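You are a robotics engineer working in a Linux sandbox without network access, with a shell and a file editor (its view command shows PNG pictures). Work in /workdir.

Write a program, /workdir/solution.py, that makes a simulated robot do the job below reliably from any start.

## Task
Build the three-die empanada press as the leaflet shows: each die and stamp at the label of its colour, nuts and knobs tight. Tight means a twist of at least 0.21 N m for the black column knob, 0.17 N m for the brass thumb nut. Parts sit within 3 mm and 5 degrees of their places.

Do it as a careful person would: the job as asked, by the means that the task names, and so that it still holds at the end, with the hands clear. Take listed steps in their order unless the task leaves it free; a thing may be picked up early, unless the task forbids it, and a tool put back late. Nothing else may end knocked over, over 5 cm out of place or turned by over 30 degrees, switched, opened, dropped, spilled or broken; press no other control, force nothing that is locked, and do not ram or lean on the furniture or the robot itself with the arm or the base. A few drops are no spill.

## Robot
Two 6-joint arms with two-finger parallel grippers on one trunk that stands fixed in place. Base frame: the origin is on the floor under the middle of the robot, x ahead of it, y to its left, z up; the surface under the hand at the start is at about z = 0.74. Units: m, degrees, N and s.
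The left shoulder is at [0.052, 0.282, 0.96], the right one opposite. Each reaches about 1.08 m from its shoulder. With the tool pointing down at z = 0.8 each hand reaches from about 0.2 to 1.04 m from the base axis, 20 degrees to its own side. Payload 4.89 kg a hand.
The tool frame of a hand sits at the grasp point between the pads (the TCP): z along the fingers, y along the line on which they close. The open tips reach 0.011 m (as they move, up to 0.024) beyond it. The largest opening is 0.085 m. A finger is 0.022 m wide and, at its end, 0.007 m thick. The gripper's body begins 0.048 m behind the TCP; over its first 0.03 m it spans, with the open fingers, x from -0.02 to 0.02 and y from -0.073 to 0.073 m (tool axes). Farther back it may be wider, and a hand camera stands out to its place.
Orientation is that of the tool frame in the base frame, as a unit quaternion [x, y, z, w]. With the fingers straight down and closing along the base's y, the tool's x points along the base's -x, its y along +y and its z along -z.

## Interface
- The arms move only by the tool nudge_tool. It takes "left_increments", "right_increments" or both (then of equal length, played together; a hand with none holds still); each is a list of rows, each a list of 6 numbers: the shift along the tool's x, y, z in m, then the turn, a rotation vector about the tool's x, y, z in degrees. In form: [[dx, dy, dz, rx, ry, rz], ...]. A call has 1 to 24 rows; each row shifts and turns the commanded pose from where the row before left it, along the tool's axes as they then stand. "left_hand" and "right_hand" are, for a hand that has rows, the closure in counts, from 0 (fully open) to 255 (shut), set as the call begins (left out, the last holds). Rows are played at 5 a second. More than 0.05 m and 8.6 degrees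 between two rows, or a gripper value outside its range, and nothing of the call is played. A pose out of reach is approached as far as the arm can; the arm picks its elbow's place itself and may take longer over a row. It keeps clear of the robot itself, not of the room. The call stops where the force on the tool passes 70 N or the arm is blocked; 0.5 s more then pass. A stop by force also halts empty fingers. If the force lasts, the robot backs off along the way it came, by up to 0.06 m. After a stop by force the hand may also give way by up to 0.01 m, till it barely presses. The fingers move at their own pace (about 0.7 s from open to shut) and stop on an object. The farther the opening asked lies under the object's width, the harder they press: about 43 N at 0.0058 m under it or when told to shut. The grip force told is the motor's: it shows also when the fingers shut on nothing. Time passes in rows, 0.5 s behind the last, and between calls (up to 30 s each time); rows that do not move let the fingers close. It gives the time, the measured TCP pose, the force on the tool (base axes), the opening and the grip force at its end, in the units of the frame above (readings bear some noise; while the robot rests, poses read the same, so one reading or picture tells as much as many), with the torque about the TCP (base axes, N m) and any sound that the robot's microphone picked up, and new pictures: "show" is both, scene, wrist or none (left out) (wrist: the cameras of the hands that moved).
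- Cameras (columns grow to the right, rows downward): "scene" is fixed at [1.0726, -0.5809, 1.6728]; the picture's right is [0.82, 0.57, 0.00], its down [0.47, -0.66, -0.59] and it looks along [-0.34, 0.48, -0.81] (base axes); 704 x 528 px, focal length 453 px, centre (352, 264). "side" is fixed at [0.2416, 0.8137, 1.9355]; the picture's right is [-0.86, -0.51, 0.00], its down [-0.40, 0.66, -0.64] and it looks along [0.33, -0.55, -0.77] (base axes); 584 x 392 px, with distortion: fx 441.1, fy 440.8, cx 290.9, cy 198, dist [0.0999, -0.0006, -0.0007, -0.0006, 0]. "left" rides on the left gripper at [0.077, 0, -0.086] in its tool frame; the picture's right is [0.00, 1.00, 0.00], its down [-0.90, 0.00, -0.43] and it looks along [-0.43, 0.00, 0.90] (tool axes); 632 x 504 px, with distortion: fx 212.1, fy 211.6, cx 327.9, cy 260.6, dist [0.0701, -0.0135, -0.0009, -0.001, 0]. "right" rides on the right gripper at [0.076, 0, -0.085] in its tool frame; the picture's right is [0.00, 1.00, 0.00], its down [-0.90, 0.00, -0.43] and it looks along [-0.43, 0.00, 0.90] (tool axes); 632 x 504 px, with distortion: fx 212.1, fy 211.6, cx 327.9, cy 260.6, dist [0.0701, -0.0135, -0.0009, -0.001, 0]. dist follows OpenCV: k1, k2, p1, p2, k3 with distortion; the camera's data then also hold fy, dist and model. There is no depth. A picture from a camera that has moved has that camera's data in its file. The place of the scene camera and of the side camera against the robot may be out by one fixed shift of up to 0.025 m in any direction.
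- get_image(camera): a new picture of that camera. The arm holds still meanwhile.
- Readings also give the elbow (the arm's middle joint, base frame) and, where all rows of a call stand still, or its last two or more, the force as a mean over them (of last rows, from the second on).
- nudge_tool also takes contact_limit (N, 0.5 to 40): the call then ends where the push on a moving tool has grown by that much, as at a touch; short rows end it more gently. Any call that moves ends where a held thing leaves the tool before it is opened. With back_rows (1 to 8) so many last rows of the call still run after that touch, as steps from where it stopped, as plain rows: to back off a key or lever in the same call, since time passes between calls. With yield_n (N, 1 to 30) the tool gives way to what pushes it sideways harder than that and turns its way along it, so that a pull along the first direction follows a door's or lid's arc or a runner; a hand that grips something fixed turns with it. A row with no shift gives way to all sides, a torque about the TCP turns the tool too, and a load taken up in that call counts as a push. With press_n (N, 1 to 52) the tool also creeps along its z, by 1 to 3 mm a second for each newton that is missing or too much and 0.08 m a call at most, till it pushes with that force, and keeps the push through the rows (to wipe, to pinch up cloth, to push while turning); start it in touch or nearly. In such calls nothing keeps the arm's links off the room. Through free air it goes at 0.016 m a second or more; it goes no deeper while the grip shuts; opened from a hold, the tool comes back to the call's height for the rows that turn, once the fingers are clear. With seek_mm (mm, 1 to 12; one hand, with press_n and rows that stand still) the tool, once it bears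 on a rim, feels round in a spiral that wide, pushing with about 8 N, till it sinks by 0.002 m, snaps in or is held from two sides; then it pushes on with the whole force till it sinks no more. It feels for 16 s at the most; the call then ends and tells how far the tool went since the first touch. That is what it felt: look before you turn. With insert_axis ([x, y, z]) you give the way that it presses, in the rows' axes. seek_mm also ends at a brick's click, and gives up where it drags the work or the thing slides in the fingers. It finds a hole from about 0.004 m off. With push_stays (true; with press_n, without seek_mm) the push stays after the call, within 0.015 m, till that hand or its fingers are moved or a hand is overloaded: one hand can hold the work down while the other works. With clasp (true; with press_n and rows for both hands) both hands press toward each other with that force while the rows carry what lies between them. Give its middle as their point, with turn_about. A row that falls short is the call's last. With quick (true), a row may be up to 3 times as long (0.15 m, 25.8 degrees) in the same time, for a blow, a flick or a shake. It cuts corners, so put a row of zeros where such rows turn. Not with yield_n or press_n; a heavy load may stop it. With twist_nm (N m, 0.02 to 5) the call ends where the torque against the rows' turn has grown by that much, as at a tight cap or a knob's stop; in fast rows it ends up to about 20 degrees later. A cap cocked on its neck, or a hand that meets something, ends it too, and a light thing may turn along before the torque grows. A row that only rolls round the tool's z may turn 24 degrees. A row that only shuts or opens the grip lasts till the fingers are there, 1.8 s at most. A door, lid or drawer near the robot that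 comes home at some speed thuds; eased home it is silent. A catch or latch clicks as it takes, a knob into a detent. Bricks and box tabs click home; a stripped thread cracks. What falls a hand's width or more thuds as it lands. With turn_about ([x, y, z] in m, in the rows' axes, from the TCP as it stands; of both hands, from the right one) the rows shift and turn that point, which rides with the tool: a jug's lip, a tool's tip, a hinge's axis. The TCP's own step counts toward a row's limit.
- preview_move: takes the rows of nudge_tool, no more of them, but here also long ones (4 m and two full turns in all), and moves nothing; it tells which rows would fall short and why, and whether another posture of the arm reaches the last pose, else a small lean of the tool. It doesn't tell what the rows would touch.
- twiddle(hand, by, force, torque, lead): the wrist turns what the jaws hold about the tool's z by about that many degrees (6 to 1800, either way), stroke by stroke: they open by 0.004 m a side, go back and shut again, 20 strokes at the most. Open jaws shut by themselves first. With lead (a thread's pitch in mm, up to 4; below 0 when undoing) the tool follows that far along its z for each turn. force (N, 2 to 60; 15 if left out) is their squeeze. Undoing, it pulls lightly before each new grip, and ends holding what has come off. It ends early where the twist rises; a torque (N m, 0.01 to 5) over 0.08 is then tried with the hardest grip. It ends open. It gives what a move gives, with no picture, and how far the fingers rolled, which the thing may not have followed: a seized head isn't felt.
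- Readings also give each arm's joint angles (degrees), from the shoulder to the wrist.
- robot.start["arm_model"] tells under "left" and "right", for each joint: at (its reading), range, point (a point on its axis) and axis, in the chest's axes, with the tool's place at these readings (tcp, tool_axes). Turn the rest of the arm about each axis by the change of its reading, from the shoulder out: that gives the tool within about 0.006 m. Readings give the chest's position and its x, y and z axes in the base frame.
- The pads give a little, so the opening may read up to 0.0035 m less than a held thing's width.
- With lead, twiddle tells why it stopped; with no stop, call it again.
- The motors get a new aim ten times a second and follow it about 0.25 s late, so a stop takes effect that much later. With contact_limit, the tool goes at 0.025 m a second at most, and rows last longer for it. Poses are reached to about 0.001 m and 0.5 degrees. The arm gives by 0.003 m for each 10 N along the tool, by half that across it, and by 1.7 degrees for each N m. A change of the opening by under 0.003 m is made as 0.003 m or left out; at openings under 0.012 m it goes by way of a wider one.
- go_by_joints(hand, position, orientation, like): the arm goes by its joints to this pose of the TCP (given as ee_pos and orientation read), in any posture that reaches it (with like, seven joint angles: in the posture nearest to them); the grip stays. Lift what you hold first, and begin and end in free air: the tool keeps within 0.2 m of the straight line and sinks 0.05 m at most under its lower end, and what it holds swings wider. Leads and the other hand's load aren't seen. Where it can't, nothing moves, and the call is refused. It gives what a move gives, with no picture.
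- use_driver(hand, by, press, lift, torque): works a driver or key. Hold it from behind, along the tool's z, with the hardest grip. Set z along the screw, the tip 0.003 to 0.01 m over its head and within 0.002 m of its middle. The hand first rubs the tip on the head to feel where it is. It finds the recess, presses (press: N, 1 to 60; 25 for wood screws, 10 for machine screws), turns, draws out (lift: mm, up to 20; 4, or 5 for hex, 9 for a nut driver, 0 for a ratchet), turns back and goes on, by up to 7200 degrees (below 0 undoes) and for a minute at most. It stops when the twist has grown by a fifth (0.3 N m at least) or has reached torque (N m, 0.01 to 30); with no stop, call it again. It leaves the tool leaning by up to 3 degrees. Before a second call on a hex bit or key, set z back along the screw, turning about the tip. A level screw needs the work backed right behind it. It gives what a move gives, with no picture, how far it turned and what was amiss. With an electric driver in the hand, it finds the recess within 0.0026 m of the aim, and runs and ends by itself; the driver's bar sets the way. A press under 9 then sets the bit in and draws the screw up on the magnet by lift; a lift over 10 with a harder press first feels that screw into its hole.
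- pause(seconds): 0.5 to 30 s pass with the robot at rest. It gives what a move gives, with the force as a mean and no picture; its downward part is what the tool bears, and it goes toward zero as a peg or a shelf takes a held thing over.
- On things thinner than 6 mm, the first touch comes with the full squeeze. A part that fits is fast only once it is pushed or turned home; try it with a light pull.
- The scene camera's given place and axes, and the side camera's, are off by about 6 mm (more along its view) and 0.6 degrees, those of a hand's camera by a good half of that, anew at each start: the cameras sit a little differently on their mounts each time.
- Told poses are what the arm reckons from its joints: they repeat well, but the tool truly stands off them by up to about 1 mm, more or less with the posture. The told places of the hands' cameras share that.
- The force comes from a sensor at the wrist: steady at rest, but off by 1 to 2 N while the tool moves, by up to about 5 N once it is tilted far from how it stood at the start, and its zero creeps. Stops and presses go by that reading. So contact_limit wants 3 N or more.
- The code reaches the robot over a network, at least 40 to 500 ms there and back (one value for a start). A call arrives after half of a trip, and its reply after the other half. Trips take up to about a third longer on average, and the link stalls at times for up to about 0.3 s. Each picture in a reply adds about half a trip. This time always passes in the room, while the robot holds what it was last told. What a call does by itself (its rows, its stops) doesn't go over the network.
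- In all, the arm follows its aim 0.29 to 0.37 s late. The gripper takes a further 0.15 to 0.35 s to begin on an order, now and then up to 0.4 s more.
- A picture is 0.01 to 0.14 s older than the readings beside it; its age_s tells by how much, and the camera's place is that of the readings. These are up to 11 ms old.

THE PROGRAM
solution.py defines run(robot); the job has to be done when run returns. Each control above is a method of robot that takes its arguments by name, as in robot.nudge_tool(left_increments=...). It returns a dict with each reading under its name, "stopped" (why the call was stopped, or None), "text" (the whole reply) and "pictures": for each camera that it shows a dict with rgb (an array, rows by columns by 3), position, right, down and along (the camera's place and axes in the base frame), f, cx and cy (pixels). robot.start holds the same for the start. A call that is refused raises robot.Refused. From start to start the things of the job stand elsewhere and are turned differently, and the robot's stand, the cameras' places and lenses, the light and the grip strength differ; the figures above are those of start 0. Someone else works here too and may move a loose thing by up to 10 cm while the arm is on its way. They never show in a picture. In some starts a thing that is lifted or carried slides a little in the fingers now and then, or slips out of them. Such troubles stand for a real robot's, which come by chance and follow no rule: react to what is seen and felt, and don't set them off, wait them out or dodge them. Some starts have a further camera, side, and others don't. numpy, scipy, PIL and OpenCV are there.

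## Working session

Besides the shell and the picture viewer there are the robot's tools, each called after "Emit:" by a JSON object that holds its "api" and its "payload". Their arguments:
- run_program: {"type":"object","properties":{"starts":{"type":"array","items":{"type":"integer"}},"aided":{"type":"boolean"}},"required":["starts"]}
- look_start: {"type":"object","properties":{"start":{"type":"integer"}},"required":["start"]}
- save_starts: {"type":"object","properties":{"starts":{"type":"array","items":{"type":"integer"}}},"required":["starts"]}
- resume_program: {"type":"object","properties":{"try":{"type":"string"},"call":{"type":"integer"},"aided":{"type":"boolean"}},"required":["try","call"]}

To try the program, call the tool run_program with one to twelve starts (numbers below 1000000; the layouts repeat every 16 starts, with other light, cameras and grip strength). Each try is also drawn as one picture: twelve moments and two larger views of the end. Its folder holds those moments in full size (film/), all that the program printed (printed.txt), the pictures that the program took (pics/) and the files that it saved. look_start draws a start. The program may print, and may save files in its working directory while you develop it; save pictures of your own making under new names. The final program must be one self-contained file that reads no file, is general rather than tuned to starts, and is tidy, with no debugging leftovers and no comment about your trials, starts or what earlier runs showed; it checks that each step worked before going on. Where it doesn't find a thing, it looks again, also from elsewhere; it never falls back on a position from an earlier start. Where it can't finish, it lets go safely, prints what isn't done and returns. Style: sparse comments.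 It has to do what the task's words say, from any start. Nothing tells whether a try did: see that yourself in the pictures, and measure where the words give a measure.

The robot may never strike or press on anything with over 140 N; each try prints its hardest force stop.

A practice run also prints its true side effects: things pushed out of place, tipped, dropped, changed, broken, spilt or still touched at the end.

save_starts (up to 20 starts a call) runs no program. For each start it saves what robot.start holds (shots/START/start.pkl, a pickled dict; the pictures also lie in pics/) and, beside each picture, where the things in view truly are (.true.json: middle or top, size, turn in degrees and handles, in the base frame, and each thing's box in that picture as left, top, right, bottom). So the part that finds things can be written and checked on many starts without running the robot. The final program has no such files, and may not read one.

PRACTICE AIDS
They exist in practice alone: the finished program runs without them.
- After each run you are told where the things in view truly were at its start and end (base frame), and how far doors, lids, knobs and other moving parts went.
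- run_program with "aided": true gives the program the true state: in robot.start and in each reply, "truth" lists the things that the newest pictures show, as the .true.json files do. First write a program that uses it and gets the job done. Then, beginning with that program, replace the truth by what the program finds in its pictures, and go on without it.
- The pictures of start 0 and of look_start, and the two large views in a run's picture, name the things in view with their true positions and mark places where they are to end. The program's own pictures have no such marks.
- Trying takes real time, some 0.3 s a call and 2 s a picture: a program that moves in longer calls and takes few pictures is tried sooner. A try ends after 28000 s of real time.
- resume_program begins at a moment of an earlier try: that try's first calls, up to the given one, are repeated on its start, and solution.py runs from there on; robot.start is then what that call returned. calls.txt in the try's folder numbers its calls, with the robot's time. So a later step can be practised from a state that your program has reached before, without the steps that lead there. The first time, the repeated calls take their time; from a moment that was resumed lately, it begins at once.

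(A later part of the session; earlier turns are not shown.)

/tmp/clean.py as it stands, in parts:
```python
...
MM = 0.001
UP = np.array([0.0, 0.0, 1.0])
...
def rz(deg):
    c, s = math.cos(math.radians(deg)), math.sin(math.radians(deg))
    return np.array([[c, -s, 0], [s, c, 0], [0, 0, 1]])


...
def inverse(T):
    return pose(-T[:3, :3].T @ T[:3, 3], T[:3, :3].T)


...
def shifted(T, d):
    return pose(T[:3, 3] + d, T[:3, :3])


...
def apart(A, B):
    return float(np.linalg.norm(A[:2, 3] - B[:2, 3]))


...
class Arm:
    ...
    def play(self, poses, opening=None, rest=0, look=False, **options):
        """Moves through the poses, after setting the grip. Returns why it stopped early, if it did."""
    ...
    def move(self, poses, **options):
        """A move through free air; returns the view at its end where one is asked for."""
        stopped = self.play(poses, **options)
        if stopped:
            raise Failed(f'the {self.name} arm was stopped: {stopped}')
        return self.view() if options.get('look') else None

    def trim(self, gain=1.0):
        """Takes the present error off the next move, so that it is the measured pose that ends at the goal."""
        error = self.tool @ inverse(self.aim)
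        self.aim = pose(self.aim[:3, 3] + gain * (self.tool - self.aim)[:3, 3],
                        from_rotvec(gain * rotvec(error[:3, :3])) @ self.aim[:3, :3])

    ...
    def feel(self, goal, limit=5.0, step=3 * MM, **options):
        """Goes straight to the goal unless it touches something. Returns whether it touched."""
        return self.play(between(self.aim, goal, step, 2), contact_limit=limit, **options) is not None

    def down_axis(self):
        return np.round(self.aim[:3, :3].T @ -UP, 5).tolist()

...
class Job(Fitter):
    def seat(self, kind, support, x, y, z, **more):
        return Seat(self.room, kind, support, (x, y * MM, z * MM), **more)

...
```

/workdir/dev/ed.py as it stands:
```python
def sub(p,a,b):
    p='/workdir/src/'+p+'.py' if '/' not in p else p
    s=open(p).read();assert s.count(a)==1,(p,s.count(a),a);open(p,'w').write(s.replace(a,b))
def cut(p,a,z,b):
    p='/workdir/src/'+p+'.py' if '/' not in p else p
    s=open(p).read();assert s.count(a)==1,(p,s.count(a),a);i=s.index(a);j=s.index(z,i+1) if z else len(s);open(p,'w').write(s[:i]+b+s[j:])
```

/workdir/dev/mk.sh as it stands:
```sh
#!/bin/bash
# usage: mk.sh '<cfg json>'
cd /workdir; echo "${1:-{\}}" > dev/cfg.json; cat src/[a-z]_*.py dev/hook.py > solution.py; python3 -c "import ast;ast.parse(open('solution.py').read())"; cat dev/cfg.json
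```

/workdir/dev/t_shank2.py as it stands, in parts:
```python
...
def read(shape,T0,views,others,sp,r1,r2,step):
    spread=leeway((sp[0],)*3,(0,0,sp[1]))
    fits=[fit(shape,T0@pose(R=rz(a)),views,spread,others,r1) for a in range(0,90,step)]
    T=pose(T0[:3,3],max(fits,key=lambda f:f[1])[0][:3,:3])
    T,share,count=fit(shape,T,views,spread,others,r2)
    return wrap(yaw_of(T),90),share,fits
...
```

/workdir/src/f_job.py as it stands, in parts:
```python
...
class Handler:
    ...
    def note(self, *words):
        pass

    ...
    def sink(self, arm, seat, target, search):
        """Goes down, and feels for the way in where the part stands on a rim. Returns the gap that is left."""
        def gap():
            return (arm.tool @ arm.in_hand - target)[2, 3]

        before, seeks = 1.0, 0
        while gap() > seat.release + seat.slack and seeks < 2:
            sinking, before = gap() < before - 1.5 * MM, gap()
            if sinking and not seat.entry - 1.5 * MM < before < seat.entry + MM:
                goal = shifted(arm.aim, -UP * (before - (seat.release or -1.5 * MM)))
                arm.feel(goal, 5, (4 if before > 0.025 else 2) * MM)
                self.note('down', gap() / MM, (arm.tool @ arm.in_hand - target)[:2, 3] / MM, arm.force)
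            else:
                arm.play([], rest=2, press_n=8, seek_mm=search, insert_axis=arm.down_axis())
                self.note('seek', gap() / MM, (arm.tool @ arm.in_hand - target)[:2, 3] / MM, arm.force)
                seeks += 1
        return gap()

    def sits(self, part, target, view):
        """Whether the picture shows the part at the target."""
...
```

View /tmp/m.png

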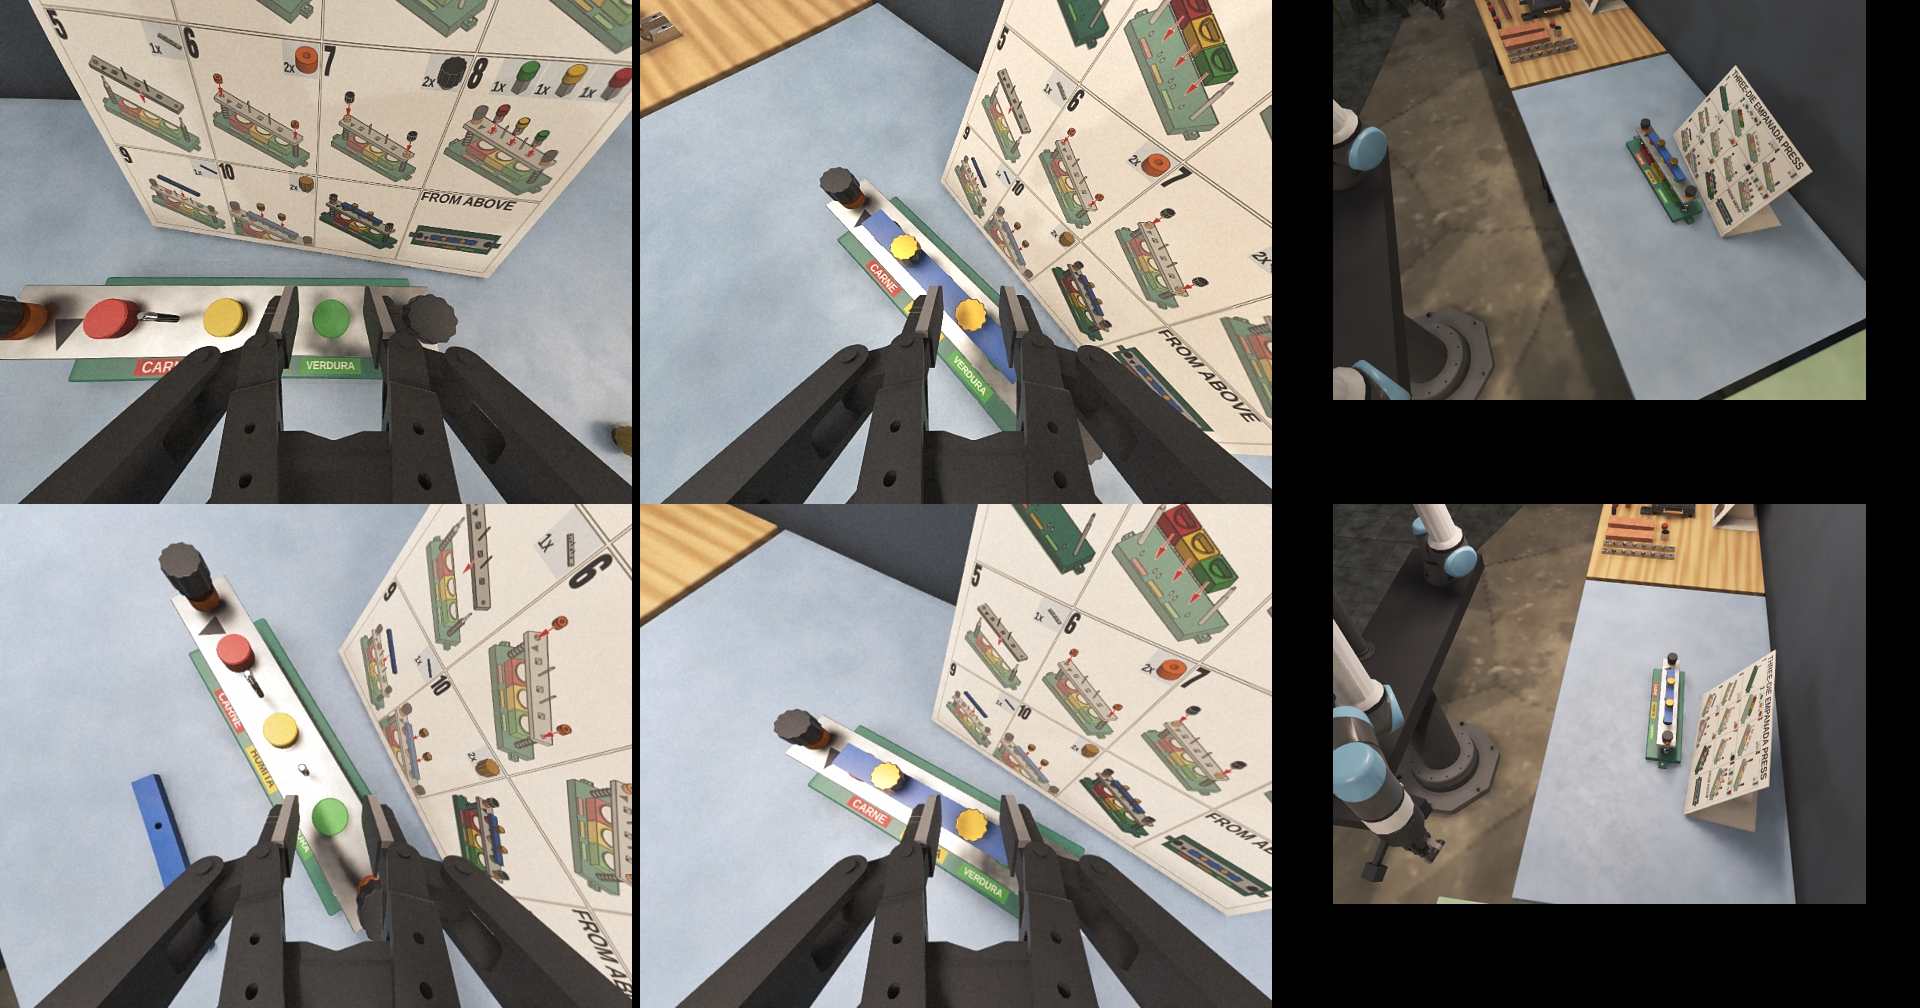

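```bash
cd /workdir && grep -v '^[0-9]* *!' runs/032_start79/log.txt | sed -n '/DONE knob 2/,/TROUBLE/p' | cut -c1-150; grep -A1 -E '^35[2-6] ' runs/032_start79/log.txt | grep '!' | cut -c1-260; cat > /tmp/s.py <<'E'
import glob,re
tot={};
for f in sorted(glob.glob('/workdir/runs/02[67]*/log.txt')+glob.glob('/workdir/runs/03[02]*/log.txt')):
    L=[l for l in open(f) if '   !' not in l];kind=None;seq=[]
    for l in L:
        w=l.split()
        if len(w)<3: continue
        if w[2]=='hold':
            kind=[x for x in w[3:5] if not x.startswith('[')][-1] if not w[4].startswith('[') else w[3]
            kind=w[4] if w[3] in('red','green','yellow') else w[3];seq=[];hold=l.strip()
        elif w[2] in('down','seek') and kind: seq.append(w[2][0]+w[3]+' '+' '.join(w[4:6]))
        elif w[2] in('inspect','TROUBLE','touch') and kind and seq:
            t=tot.setdefault(kind,[0,0]);t[0]+=1
            if any(s[0]=='s' for s in seq):
                t[1]+=1
                if kind=='stamp': print(f.split('/')[-2],w[0],' | '.join(seq))
            kind=None
print(tot)
E
python3 /tmp/s.py
```

```text
328 963 DONE knob 2 cpu 68
330 970 platen right [-0.25 -0.33 -0.14] -0.17 0.78 412
333 983 platen left [-0.17 -0.59 -0.4] -0.08 0.73 388
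333 983 DONE look at the platen cpu 69
337 998 refit red stamp [-1.3 0.2] 0.00 0.70 123
337 998 shank red stamp -43.64 0.70 44
337 998 plan red stamp (right,(0.00,0.00),23.50,45,180) -90 direct
338 1004 refit red stamp [0.233 -0.685] 0.00 0.92 32
341 1009 grasp red stamp [-0.22 0.07 0.38] 28.00 28.40
342 1014 hold red stamp [0.56 0.17 -0.4] [-0.09 0.4 0] 0.70 0.70 23
342 1014 platen right [-0.26 -0.18 -0.01] 0.12 0.78 112
345 1017 down 21.94 [-0.057 0.623] [-0.5 1.4 0.3]
346 1032 seek 21.74 [5.3 -5.3] [-0.3 1 7.9]
347 1049 seek 21.26 [5.4 -5.2] [-0.3 1 8.1]
349 1052 hold red stamp [0.89 0.06 0.88] [-0.04 -0.09 -0] 0.69 0.69 23
349 1052 platen right [0.05 -0.04 0] 0.08 0.77 111
352 1056 down 20.04 [-0.5 1.7] [0 3.9 -0.5]
353 1058 down 19.89 [-0.1 1.7] [1.7 3.6 1.6]
354 1075 seek 12.97 [9 1.2] [2.2 1.1 7.8]
355 1076 down 12.97 [9.1 1.2] [1 1.1 1.5]
356 1088 seek 7.11 [13 1.4] [1.7 0.4 7.6]
357 1090 inspect red stamp [-0.03 -0.89 0.38] 0.66 -0.00 0.26 24
359 1099 inspect red stamp [1.1 -0 -0.7] 0.97 -0.00 0.32 24
361 1106 inspect red stamp [-0.13 -0.34 0.57] 0.28 0.00 0.37 24
361 1106 TROUBLE stamp 1 the red stamp is not in its place
354    ! the right tool went since the first touch: [0.009, 0.0008, -0.007] | stopped in row 2 (right hand): it sank and bears again, or is held from two sides; the commanded pose is now the measured one
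356    ! the right tool went since the first touch: [0.004, 0.0001, -0.0057] | stopped in row 2 (right hand): it sank and bears again, or is held from two sides; the commanded pose is now the measured one
026_start36 391 d20.85 [-0.153 -0.612] | s0.58 [-0.989 -0.391]
026_start37 339 d20.61 [-0.191 0.079] | s0.43 [0.02 0.217]
026_start37 352 d20.93 [0.498 -0.075] | s-0.05 [1.4 0.5]
026_start40 371 d21.51 [0.269 0.054] | s0.95 [0.152 -0.255]
026_start44 382 d21.39 [-0.051 0.227] | s13.01 [2.3 0.4] | d12.51 [2.2 0.5] | s-0.25 [0.423 0.707]
026_start44 397 d24.03 [-0.318 0.118] | d23.53 [-0.418 0.018] | s3.39 [-0.457 0.898] | d3.51 [-0.493 0.833] | s3.32 [-0.8 1.4]
026_start47 389 d21.19 [-0.368 0.239] | s0.91 [-1.4 0.2]
027_start51 372 d21.03 [0.302 -0.441] | s0.33 [-0.714 0.807]
027_start54 410 d20.68 [0.007 0.349] | s0.65 [0.728 0.758]
030_start66 418 d20.67 [0.211 0.593] | s-0.10 [-0.832 0.525]
030_start68 361 d21.57 [0.756 -0.484] | s16.31 [10 1.5] | d16.11 [10.3 1.5] | s14.51 [12.1 1.3]
030_start68 418 d20.76 [0.439 0.292] | s0.15 [0.799 0.832]
030_start70 341 d21.97 [-0.066 -0.761] | s1.70 [0.222 -0.189]
030_start70 375 d8.07 [0.59 -1.05] | d2.77 [0.69 -0.95] | d2.77 [0.79 -0.95] | s3.07 [0.5 -1.6] | s2.81 [0.117 -0.855]
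032_start72 388 d18.18 [0.18 -0.986] | d17.76 [0.192 -0.993] | s-0.08 [0.943 -0.815]
032_start78 424 d20.64 [0.944 0.138] | s0.08 [1.5 0.3]
032_start79 357 d20.04 [-0.5 1.7] | d19.89 [-0.1 1.7] | s12.97 [9 1.2] | d12.97 [9.1 1.2] | s7.11 [13 1.4]
{'die': [123, 1], 'pad': [123, 1], 'spring': [82, 3], 'platen': [41, 0], 'collar': [80, 0], 'knob': [80, 6], 'stamp': [119, 17], 'bar': [38, 0], 'nut': [76, 1]}
```

```bash
cd /workdir && python3 - <<'E'
exec(open('/workdir/dev/ed.py').read())
sub('f_job',"""            else:
                arm.play([], rest=2, press_n=8, seek_mm=search, insert_axis=arm.down_axis())
                self.note('seek', gap() / MM, (arm.tool @ arm.in_hand - target)[:2, 3] / MM, arm.force)
                seeks += 1
        return gap()
""","""                continue
            seeks += 1
            if seat.kind == 'stamp' and before > seat.entry - 5 * MM:
                self.peck(arm, shifted(target @ inverse(arm.in_hand), UP * seat.entry), 0.3 * seeks * search * MM)
            else:
                arm.play([], rest=2, press_n=8, seek_mm=search, insert_axis=arm.down_axis())
            self.note('seek', gap() / MM, (arm.tool @ arm.in_hand - target)[:2, 3] / MM, arm.force)
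        return gap() if apart(arm.tool @ arm.in_hand, target) < 5 * MM else seat.entry

    def peck(self, arm, rim, radius):
        \"\"\"Tries spots in a ring, lifting the part between them: a tall one would tip if it were dragged.\"\"\"
        for angle in (0, 180, 90, 270, 45, 225, 135, 315):
            spot = shifted(rim, radius * rz(angle)[:, 0])
            arm.move([shifted(arm.aim, UP * ((rim - arm.aim)[2, 3] + 2.5 * MM)), shifted(spot, UP * 2.5 * MM)])
            arm.trim(0.5)
            arm.feel(shifted(spot, -UP * 7 * MM), 5, 1.2 * MM)
            self.note('peck', angle, (arm.tool - rim)[:3, 3] / MM, arm.force)
            if (rim - arm.tool)[2, 3] > 5 * MM:
                return
""")
E
sed -n '/def sink/,/def sits/p' src/f_job.py
```

```text
    def sink(self, arm, seat, target, search):
        """Goes down, and feels for the way in where the part stands on a rim. Returns the gap that is left."""
        def gap():
            return (arm.tool @ arm.in_hand - target)[2, 3]

        before, seeks = 1.0, 0
        while gap() > seat.release + seat.slack and seeks < 2:
            sinking, before = gap() < before - 1.5 * MM, gap()
            if sinking and not seat.entry - 1.5 * MM < before < seat.entry + MM:
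                goal = shifted(arm.aim, -UP * (before - (seat.release or -1.5 * MM)))
                arm.feel(goal, 5, (4 if before > 0.025 else 2) * MM)
                self.note('down', gap() / MM, (arm.tool @ arm.in_hand - target)[:2, 3] / MM, arm.force)
                continue
            seeks += 1
            if seat.kind == 'stamp' and before > seat.entry - 5 * MM:
                self.peck(arm, shifted(target @ inverse(arm.in_hand), UP * seat.entry), 0.3 * seeks * search * MM)
            else:
                arm.play([], rest=2, press_n=8, seek_mm=search, insert_axis=arm.down_axis())
            self.note('seek', gap() / MM, (arm.tool @ arm.in_hand - target)[:2, 3] / MM, arm.force)
        return gap() if apart(arm.tool @ arm.in_hand, target) < 5 * MM else seat.entry

    def peck(self, arm, rim, radius):
        """Tries spots in a ring, lifting the part between them: a tall one would tip if it were dragged."""
        for angle in (0, 180, 90, 270, 45, 225, 135, 315):
            spot = shifted(rim, radius * rz(angle)[:, 0])
            arm.move([shifted(arm.aim, UP * ((rim - arm.aim)[2, 3] + 2.5 * MM)), shifted(spot, UP * 2.5 * MM)])
            arm.trim(0.5)
            arm.feel(shifted(spot, -UP * 7 * MM), 5, 1.2 * MM)
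            self.note('peck', angle, (arm.tool - rim)[:3, 3] / MM, arm.force)
            if (rim - arm.tool)[2, 3] > 5 * MM:
                return

    def sits(self, part, target, view):
```

```bash
cd /workdir && python3 - <<'E'
exec(open('/workdir/dev/ed.py').read())
sub('f_job',"while gap() > seat.release + seat.slack and seeks < 2:","while gap() > seat.release + seat.slack:")
sub('f_job',"""            seeks += 1
            if seat.kind""","""            seeks += 1
            if seeks > 2:
                break
            if seat.kind""")
E
dev/mk.sh '{"resume":[["032_start79",333]],"until":"stamp 3"}'
```

```text
{"resume":[["032_start79",333]],"until":"stamp 3"}
```

Emit:
{"api": "resume_program", "payload": {"try": "032_start79", "call": 333}}

```text
start 79: the program ran to its end; ended at 1096 s after 36 calls; force stops 0; side effects: none; picture: runs/033_start79/film.png
truly, at the start (base frame, m): red empanada die middle [0.714, 0.347, 0.75], turned -167.0 degrees; ejector pad middle [0.948, 0.32, 0.746], turned -133.0 degrees; red flavour stamp middle [0.706, -0.238, 0.757], turned -135.0 degrees; yellow empanada die middle [0.727, 0.181, 0.75], turned -84.0 degrees; ejector pad middle [0.777, 0.055, 0.746], turned 68.0 degrees; yellow flavour stamp middle [0.66, -0.361, 0.757], turned 46.0 degrees; green empanada die middle [0.815, 0.139, 0.75], turned -90.0 degrees; ejector pad middle [0.972, 0.192, 0.746], turned 130.0 degrees; green flavour stamp middle [0.725, -0.404, 0.757], turned -50.0 degrees; crimping platen middle [0.632, -0.091, 0.763], turned -91.0 degrees; blue clamp bar middle [0.796, -0.13, 0.745], turned 92.0 degrees; return spring middle [0.799, 0.372, 0.767], turned 60.0 degrees; stop collar middle [0.698,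 -0.09, 0.744], turned -160.0 degrees; return spring middle [0.75, 0.257, 0.767], turned -38.0 degrees; stop collar middle [0.796, -0.273, 0.744], turned -33.0 degrees; black column knob middle [0.892, -0.352, 0.751], turned 75.0 degrees
truly, at the end (base frame, m): red empanada die middle [0.93, 0.009, 0.768], turned -90.0 degrees; ejector pad middle [0.934, 0.009, 0.773], turned -90.0 degrees; red flavour stamp middle [0.93, 0.009, 0.818], turned -94.0 degrees; yellow empanada die middle [0.93, -0.07, 0.768], turned -90.0 degrees; ejector pad middle [0.934, -0.151, 0.773], turned -88.0 degrees; yellow flavour stamp middle [0.93, -0.071, 0.818], turned 91.0 degrees; green empanada die middle [0.931, -0.15, 0.768], turned -90.0 degrees; ejector pad middle [0.933, -0.071, 0.773], turned -89.0 degrees; green flavour stamp middle [0.93, -0.151, 0.818], turned 0.0 degrees; crimping platen middle [0.93, -0.071, 0.831], turned -90.0 degrees; blue clamp bar middle [0.796, -0.13, 0.745], turned 92.0 degrees; return spring middle [0.93, 0.075, 0.785], turned 45.0 degrees; stop collar middle [0.93, 0.075, 0.828], turned -144.0 degrees; return spring middle [0.932, -0.215, 0.785], turned -61.0 degrees; stop collar middle [0.93, -0.215, 0.827], turned -36.0 degrees; black column knob middle [0.93, 0.075, 0.844], turned 85.0 degrees
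```

```bash
cd /workdir && grep -v '^[0-9]* *!' runs/033_start79/log.txt | cut -c1-150
```

```text
333 983 resumed /workdir/runs/032_start79/state_333.pkl 0.00
337 999 refit red stamp [-1.5 0.4] 0.00 0.70 123
337 999 shank red stamp -43.43 0.72 44
337 999 plan red stamp (right,(0.00,0.00),23.50,45,180) -90 direct
338 1006 refit red stamp [0.485 -0.873] 0.00 0.89 24
341 1012 grasp red stamp [-0.03 -0.47 -0.02] 28.00 28.70
342 1017 hold red stamp [1.4 0.3 -0.7] [-0.14 0.38 -0] 0.79 0.79 25
342 1017 platen right [-0.32 -0.23 0] 0.11 0.76 110
345 1023 down 0.52 [0.206 0.782] [-2.6 1.6 3.2]
346 1026 inspect red stamp [0.08 0.1 -0.62] 0.27 0.00 0.99 24
346 1026 DONE stamp 1 cpu 7
349 1037 refit yellow stamp [-1.3 -0.8] 0.00 0.72 123
349 1037 shank yellow stamp 44.21 0.85 42
349 1037 plan yellow stamp (right,(0.00,0.00),23.50,35,180) -90 direct
350 1044 refit yellow stamp [0.089 -0.961] 0.00 0.87 24
353 1049 grasp yellow stamp [0.08 0.17 0.17] 28.00 28.90
354 1054 hold yellow stamp [0.09 0.1 -0.73] [-0.05 0.23 0] 0.61 0.61 16
354 1054 platen right [0.14 0.23 -0.03] -0.17 0.76 96
357 1059 down 0.11 [0.823 0.176] [0.4 1.9 2.1]
358 1062 inspect yellow stamp [-0.01 -0.31 -0.35] 0.30 0.00 0.98 24
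358 1062 DONE stamp 2 cpu 10
361 1073 refit green stamp [-1.3 -0.7] 0.00 0.67 123
361 1073 shank green stamp 39.71 0.82 42
361 1073 plan green stamp (right,(0.00,0.00),23.50,35,180) -30 direct
362 1079 refit green stamp [0.657 -0.056] 0.00 0.87 24
365 1085 grasp green stamp [0.32 -0.2 0.27] 27.60 28.90
366 1090 hold green stamp [0.71 0.21 -0.36] [-0.1 0.23 0] 0.68 0.68 16
366 1090 platen right [-0.13 0.61 -0.01] -0.06 0.72 142
368 1094 down 0.31 [0.044 -0.141] [0.3 0.3 4.5]
369 1096 inspect green stamp [0.4 -0.6 -1.1] 0.57 -0.00 0.98 24
369 1096 DONE stamp 3 cpu 12
```

```bash
cd /workdir; ls; cat dev/mk.sh; cat dev/hook.py; wc -l src/*.py
```

```text
dev
pics
runs
shots
solution.py
src
start0
#!/bin/bash
# usage: mk.sh '<cfg json>'
cd /workdir; echo "${1:-{\}}" > dev/cfg.json; cat src/[a-z]_*.py dev/hook.py > solution.py; python3 -c "import ast;ast.parse(open('solution.py').read())"; cat dev/cfg.json


# ---- development hooks (not part of the final program)
import pickle, os, time, traceback, glob, json
CFG=json.load(open('/workdir/dev/cfg.json'))
def fmt(w):
    if isinstance(w,np.ndarray): return '['+' '.join('%.4g'%round(float(x),3 if np.abs(w).max()<1.2 and len(w)==2 else 2 if np.abs(w).max()<1 else 1) for x in w.ravel())+']'
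    if isinstance(w,(float,np.floating)): return '%.2f'%w
    if isinstance(w,tuple): return '('+','.join(fmt(x) for x in w)+')'
    return str(w)
N=[0];LOG=[None]
def _note(self,*w):
    LOG[0].write('%d %.0f '%(N[0],self.link.reply['time'])+' '.join(fmt(x) for x in w)+'\n');LOG[0].flush()
Handler.note=_note
_call=Link.call
def call(self,control,**a):
    r=_call(self,control,**a);N[0]+=1
    ex=[l for l in r['text'].split('\n') if not l.startswith(('left_','right_','chest','time','left joints','right joints')) and 'changed by as much as was asked' not in l]
    if ex: LOG[0].write('%d    ! %s\n'%(N[0],' | '.join(ex)[:230]))
    return r
Link.call=call
_view=Arm.view
def view(self):
    v=_view(self);os.makedirs('v',exist_ok=True)
    pic=dict(self.link.reply['pictures'][self.name]);cv2.imwrite('v/%03d.png'%N[0],np.asarray(pic.pop('rgb'))[...,2::-1])
    room=JOB[0].room
    pickle.dump(dict(truth=self.link.reply.get('truth'),pic=pic,tool=v.tool,opening=v.opening,mount=self.mount.copy(),arm=self.name,in_hand=self.in_hand,held=self.held and self.held.kind,parts=[(p.kind,p.T,p.colour,p.fitted) for p in room.others()]),open('v/%03d.pkl'%N[0],'wb'))
    return v
Arm.view=view
JOB=[None]
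def dump(job,name):
    r=job.room
    st=dict(n=N[0],step=job.index,flav=r.flavours,table=r.table,base=r.base.T,bench=r.bench,leaflet=r.leaflets[0].T,spots=r.spots,parts=[{k:v for k,v in p.__dict__.items() if k!='shape'} for p in r.parts],
      arms=[dict(mount=a.mount,frames=a.frames,parked=a.parked,aim=a.aim,flipped=a.flipped) for a in job.arms])
    pickle.dump(st,open('state_%03d.pkl'%N[0],'wb'))
def restore(job,st):
    r=job.room;r.flavours=st['flav'];r.table=st['table'];r.base=Part('base',st['base']);r.base.fitted=True;r.bench=st['bench'];r.leaflets=[Part('leaflet',st['leaflet'],fitted=True)];r.spots=st['spots']
    for d in st['parts']:
        p=Part(d['kind'],d['T']);p.__dict__.update(d);r.parts.append(p)
    for a,d in zip(job.arms,st['arms']): a.__dict__.update(d)
    N[0]=st['n'];job.index=st['step']-CFG.get('back',0)
def _done(self,name):
    self.index+=1;self.note('DONE',name,'cpu %.0f'%time.process_time());dump(self,name)
    if name==CFG.get('until'): raise KeyboardInterrupt
_steps,_attempt=Job.steps,Job.attempt
Job.steps=lambda self:_steps(self)[self.index:]
def attempt(self,name,*a):
    ok=_attempt(self,name,*a)
    if ok: _done(self,name)
    return ok
Job.attempt=attempt
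if CFG.get('handover'):
    _finals=Room.finals
    Room.finals=lambda self,part,seat:[] if part.kind=='bar' and seat.support=='platen' else _finals(self,part,seat)
TIME_LIMIT=CFG.get('limit',3000)
if CFG.get('noscrew'): Fitter.screw=lambda self,part,*a:None
def run(robot):
    LOG[0]=open('log.txt','w');job=JOB[0]=Job(robot);job.index=0
    if robot.start['time']>0:
        best=None
        for f in glob.glob('/workdir/runs/*/state_*.pkl'):
            st=pickle.load(open(f,'rb'))
            d=sum(np.linalg.norm(a['aim'][:3,3]-b.tool[:3,3]) for a,b in zip(st['arms'],job.arms))
            if any(f.startswith('/workdir/runs/%s/state_%03d'%tuple(x)) for x in CFG.get('resume',[])) and (best is None or d<best[0]): best=(d,st,f)
        restore(job,best[1]);job.note('resumed',best[2],best[0])
    try:
        if CFG.get('script'): exec(open('/workdir/dev/'+CFG['script']).read(),dict(globals(),job=job,robot=robot))
        else: job.build()
    except KeyboardInterrupt: pass
    except Exception:
        LOG[0].write(traceback.format_exc()[-900:]);print(traceback.format_exc()[-200:])
    LOG[0].close()
   163 src/a_geo.py
   193 src/b_models.py
   238 src/c_vision.py
   173 src/c_world.py
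   244 src/c_x_strays.py
   141 src/d_arm.py
   359 src/e_plan.py
   493 src/f_job.py
   169 src/f_more.py
   158 src/g_steps.py
  2331 total
```

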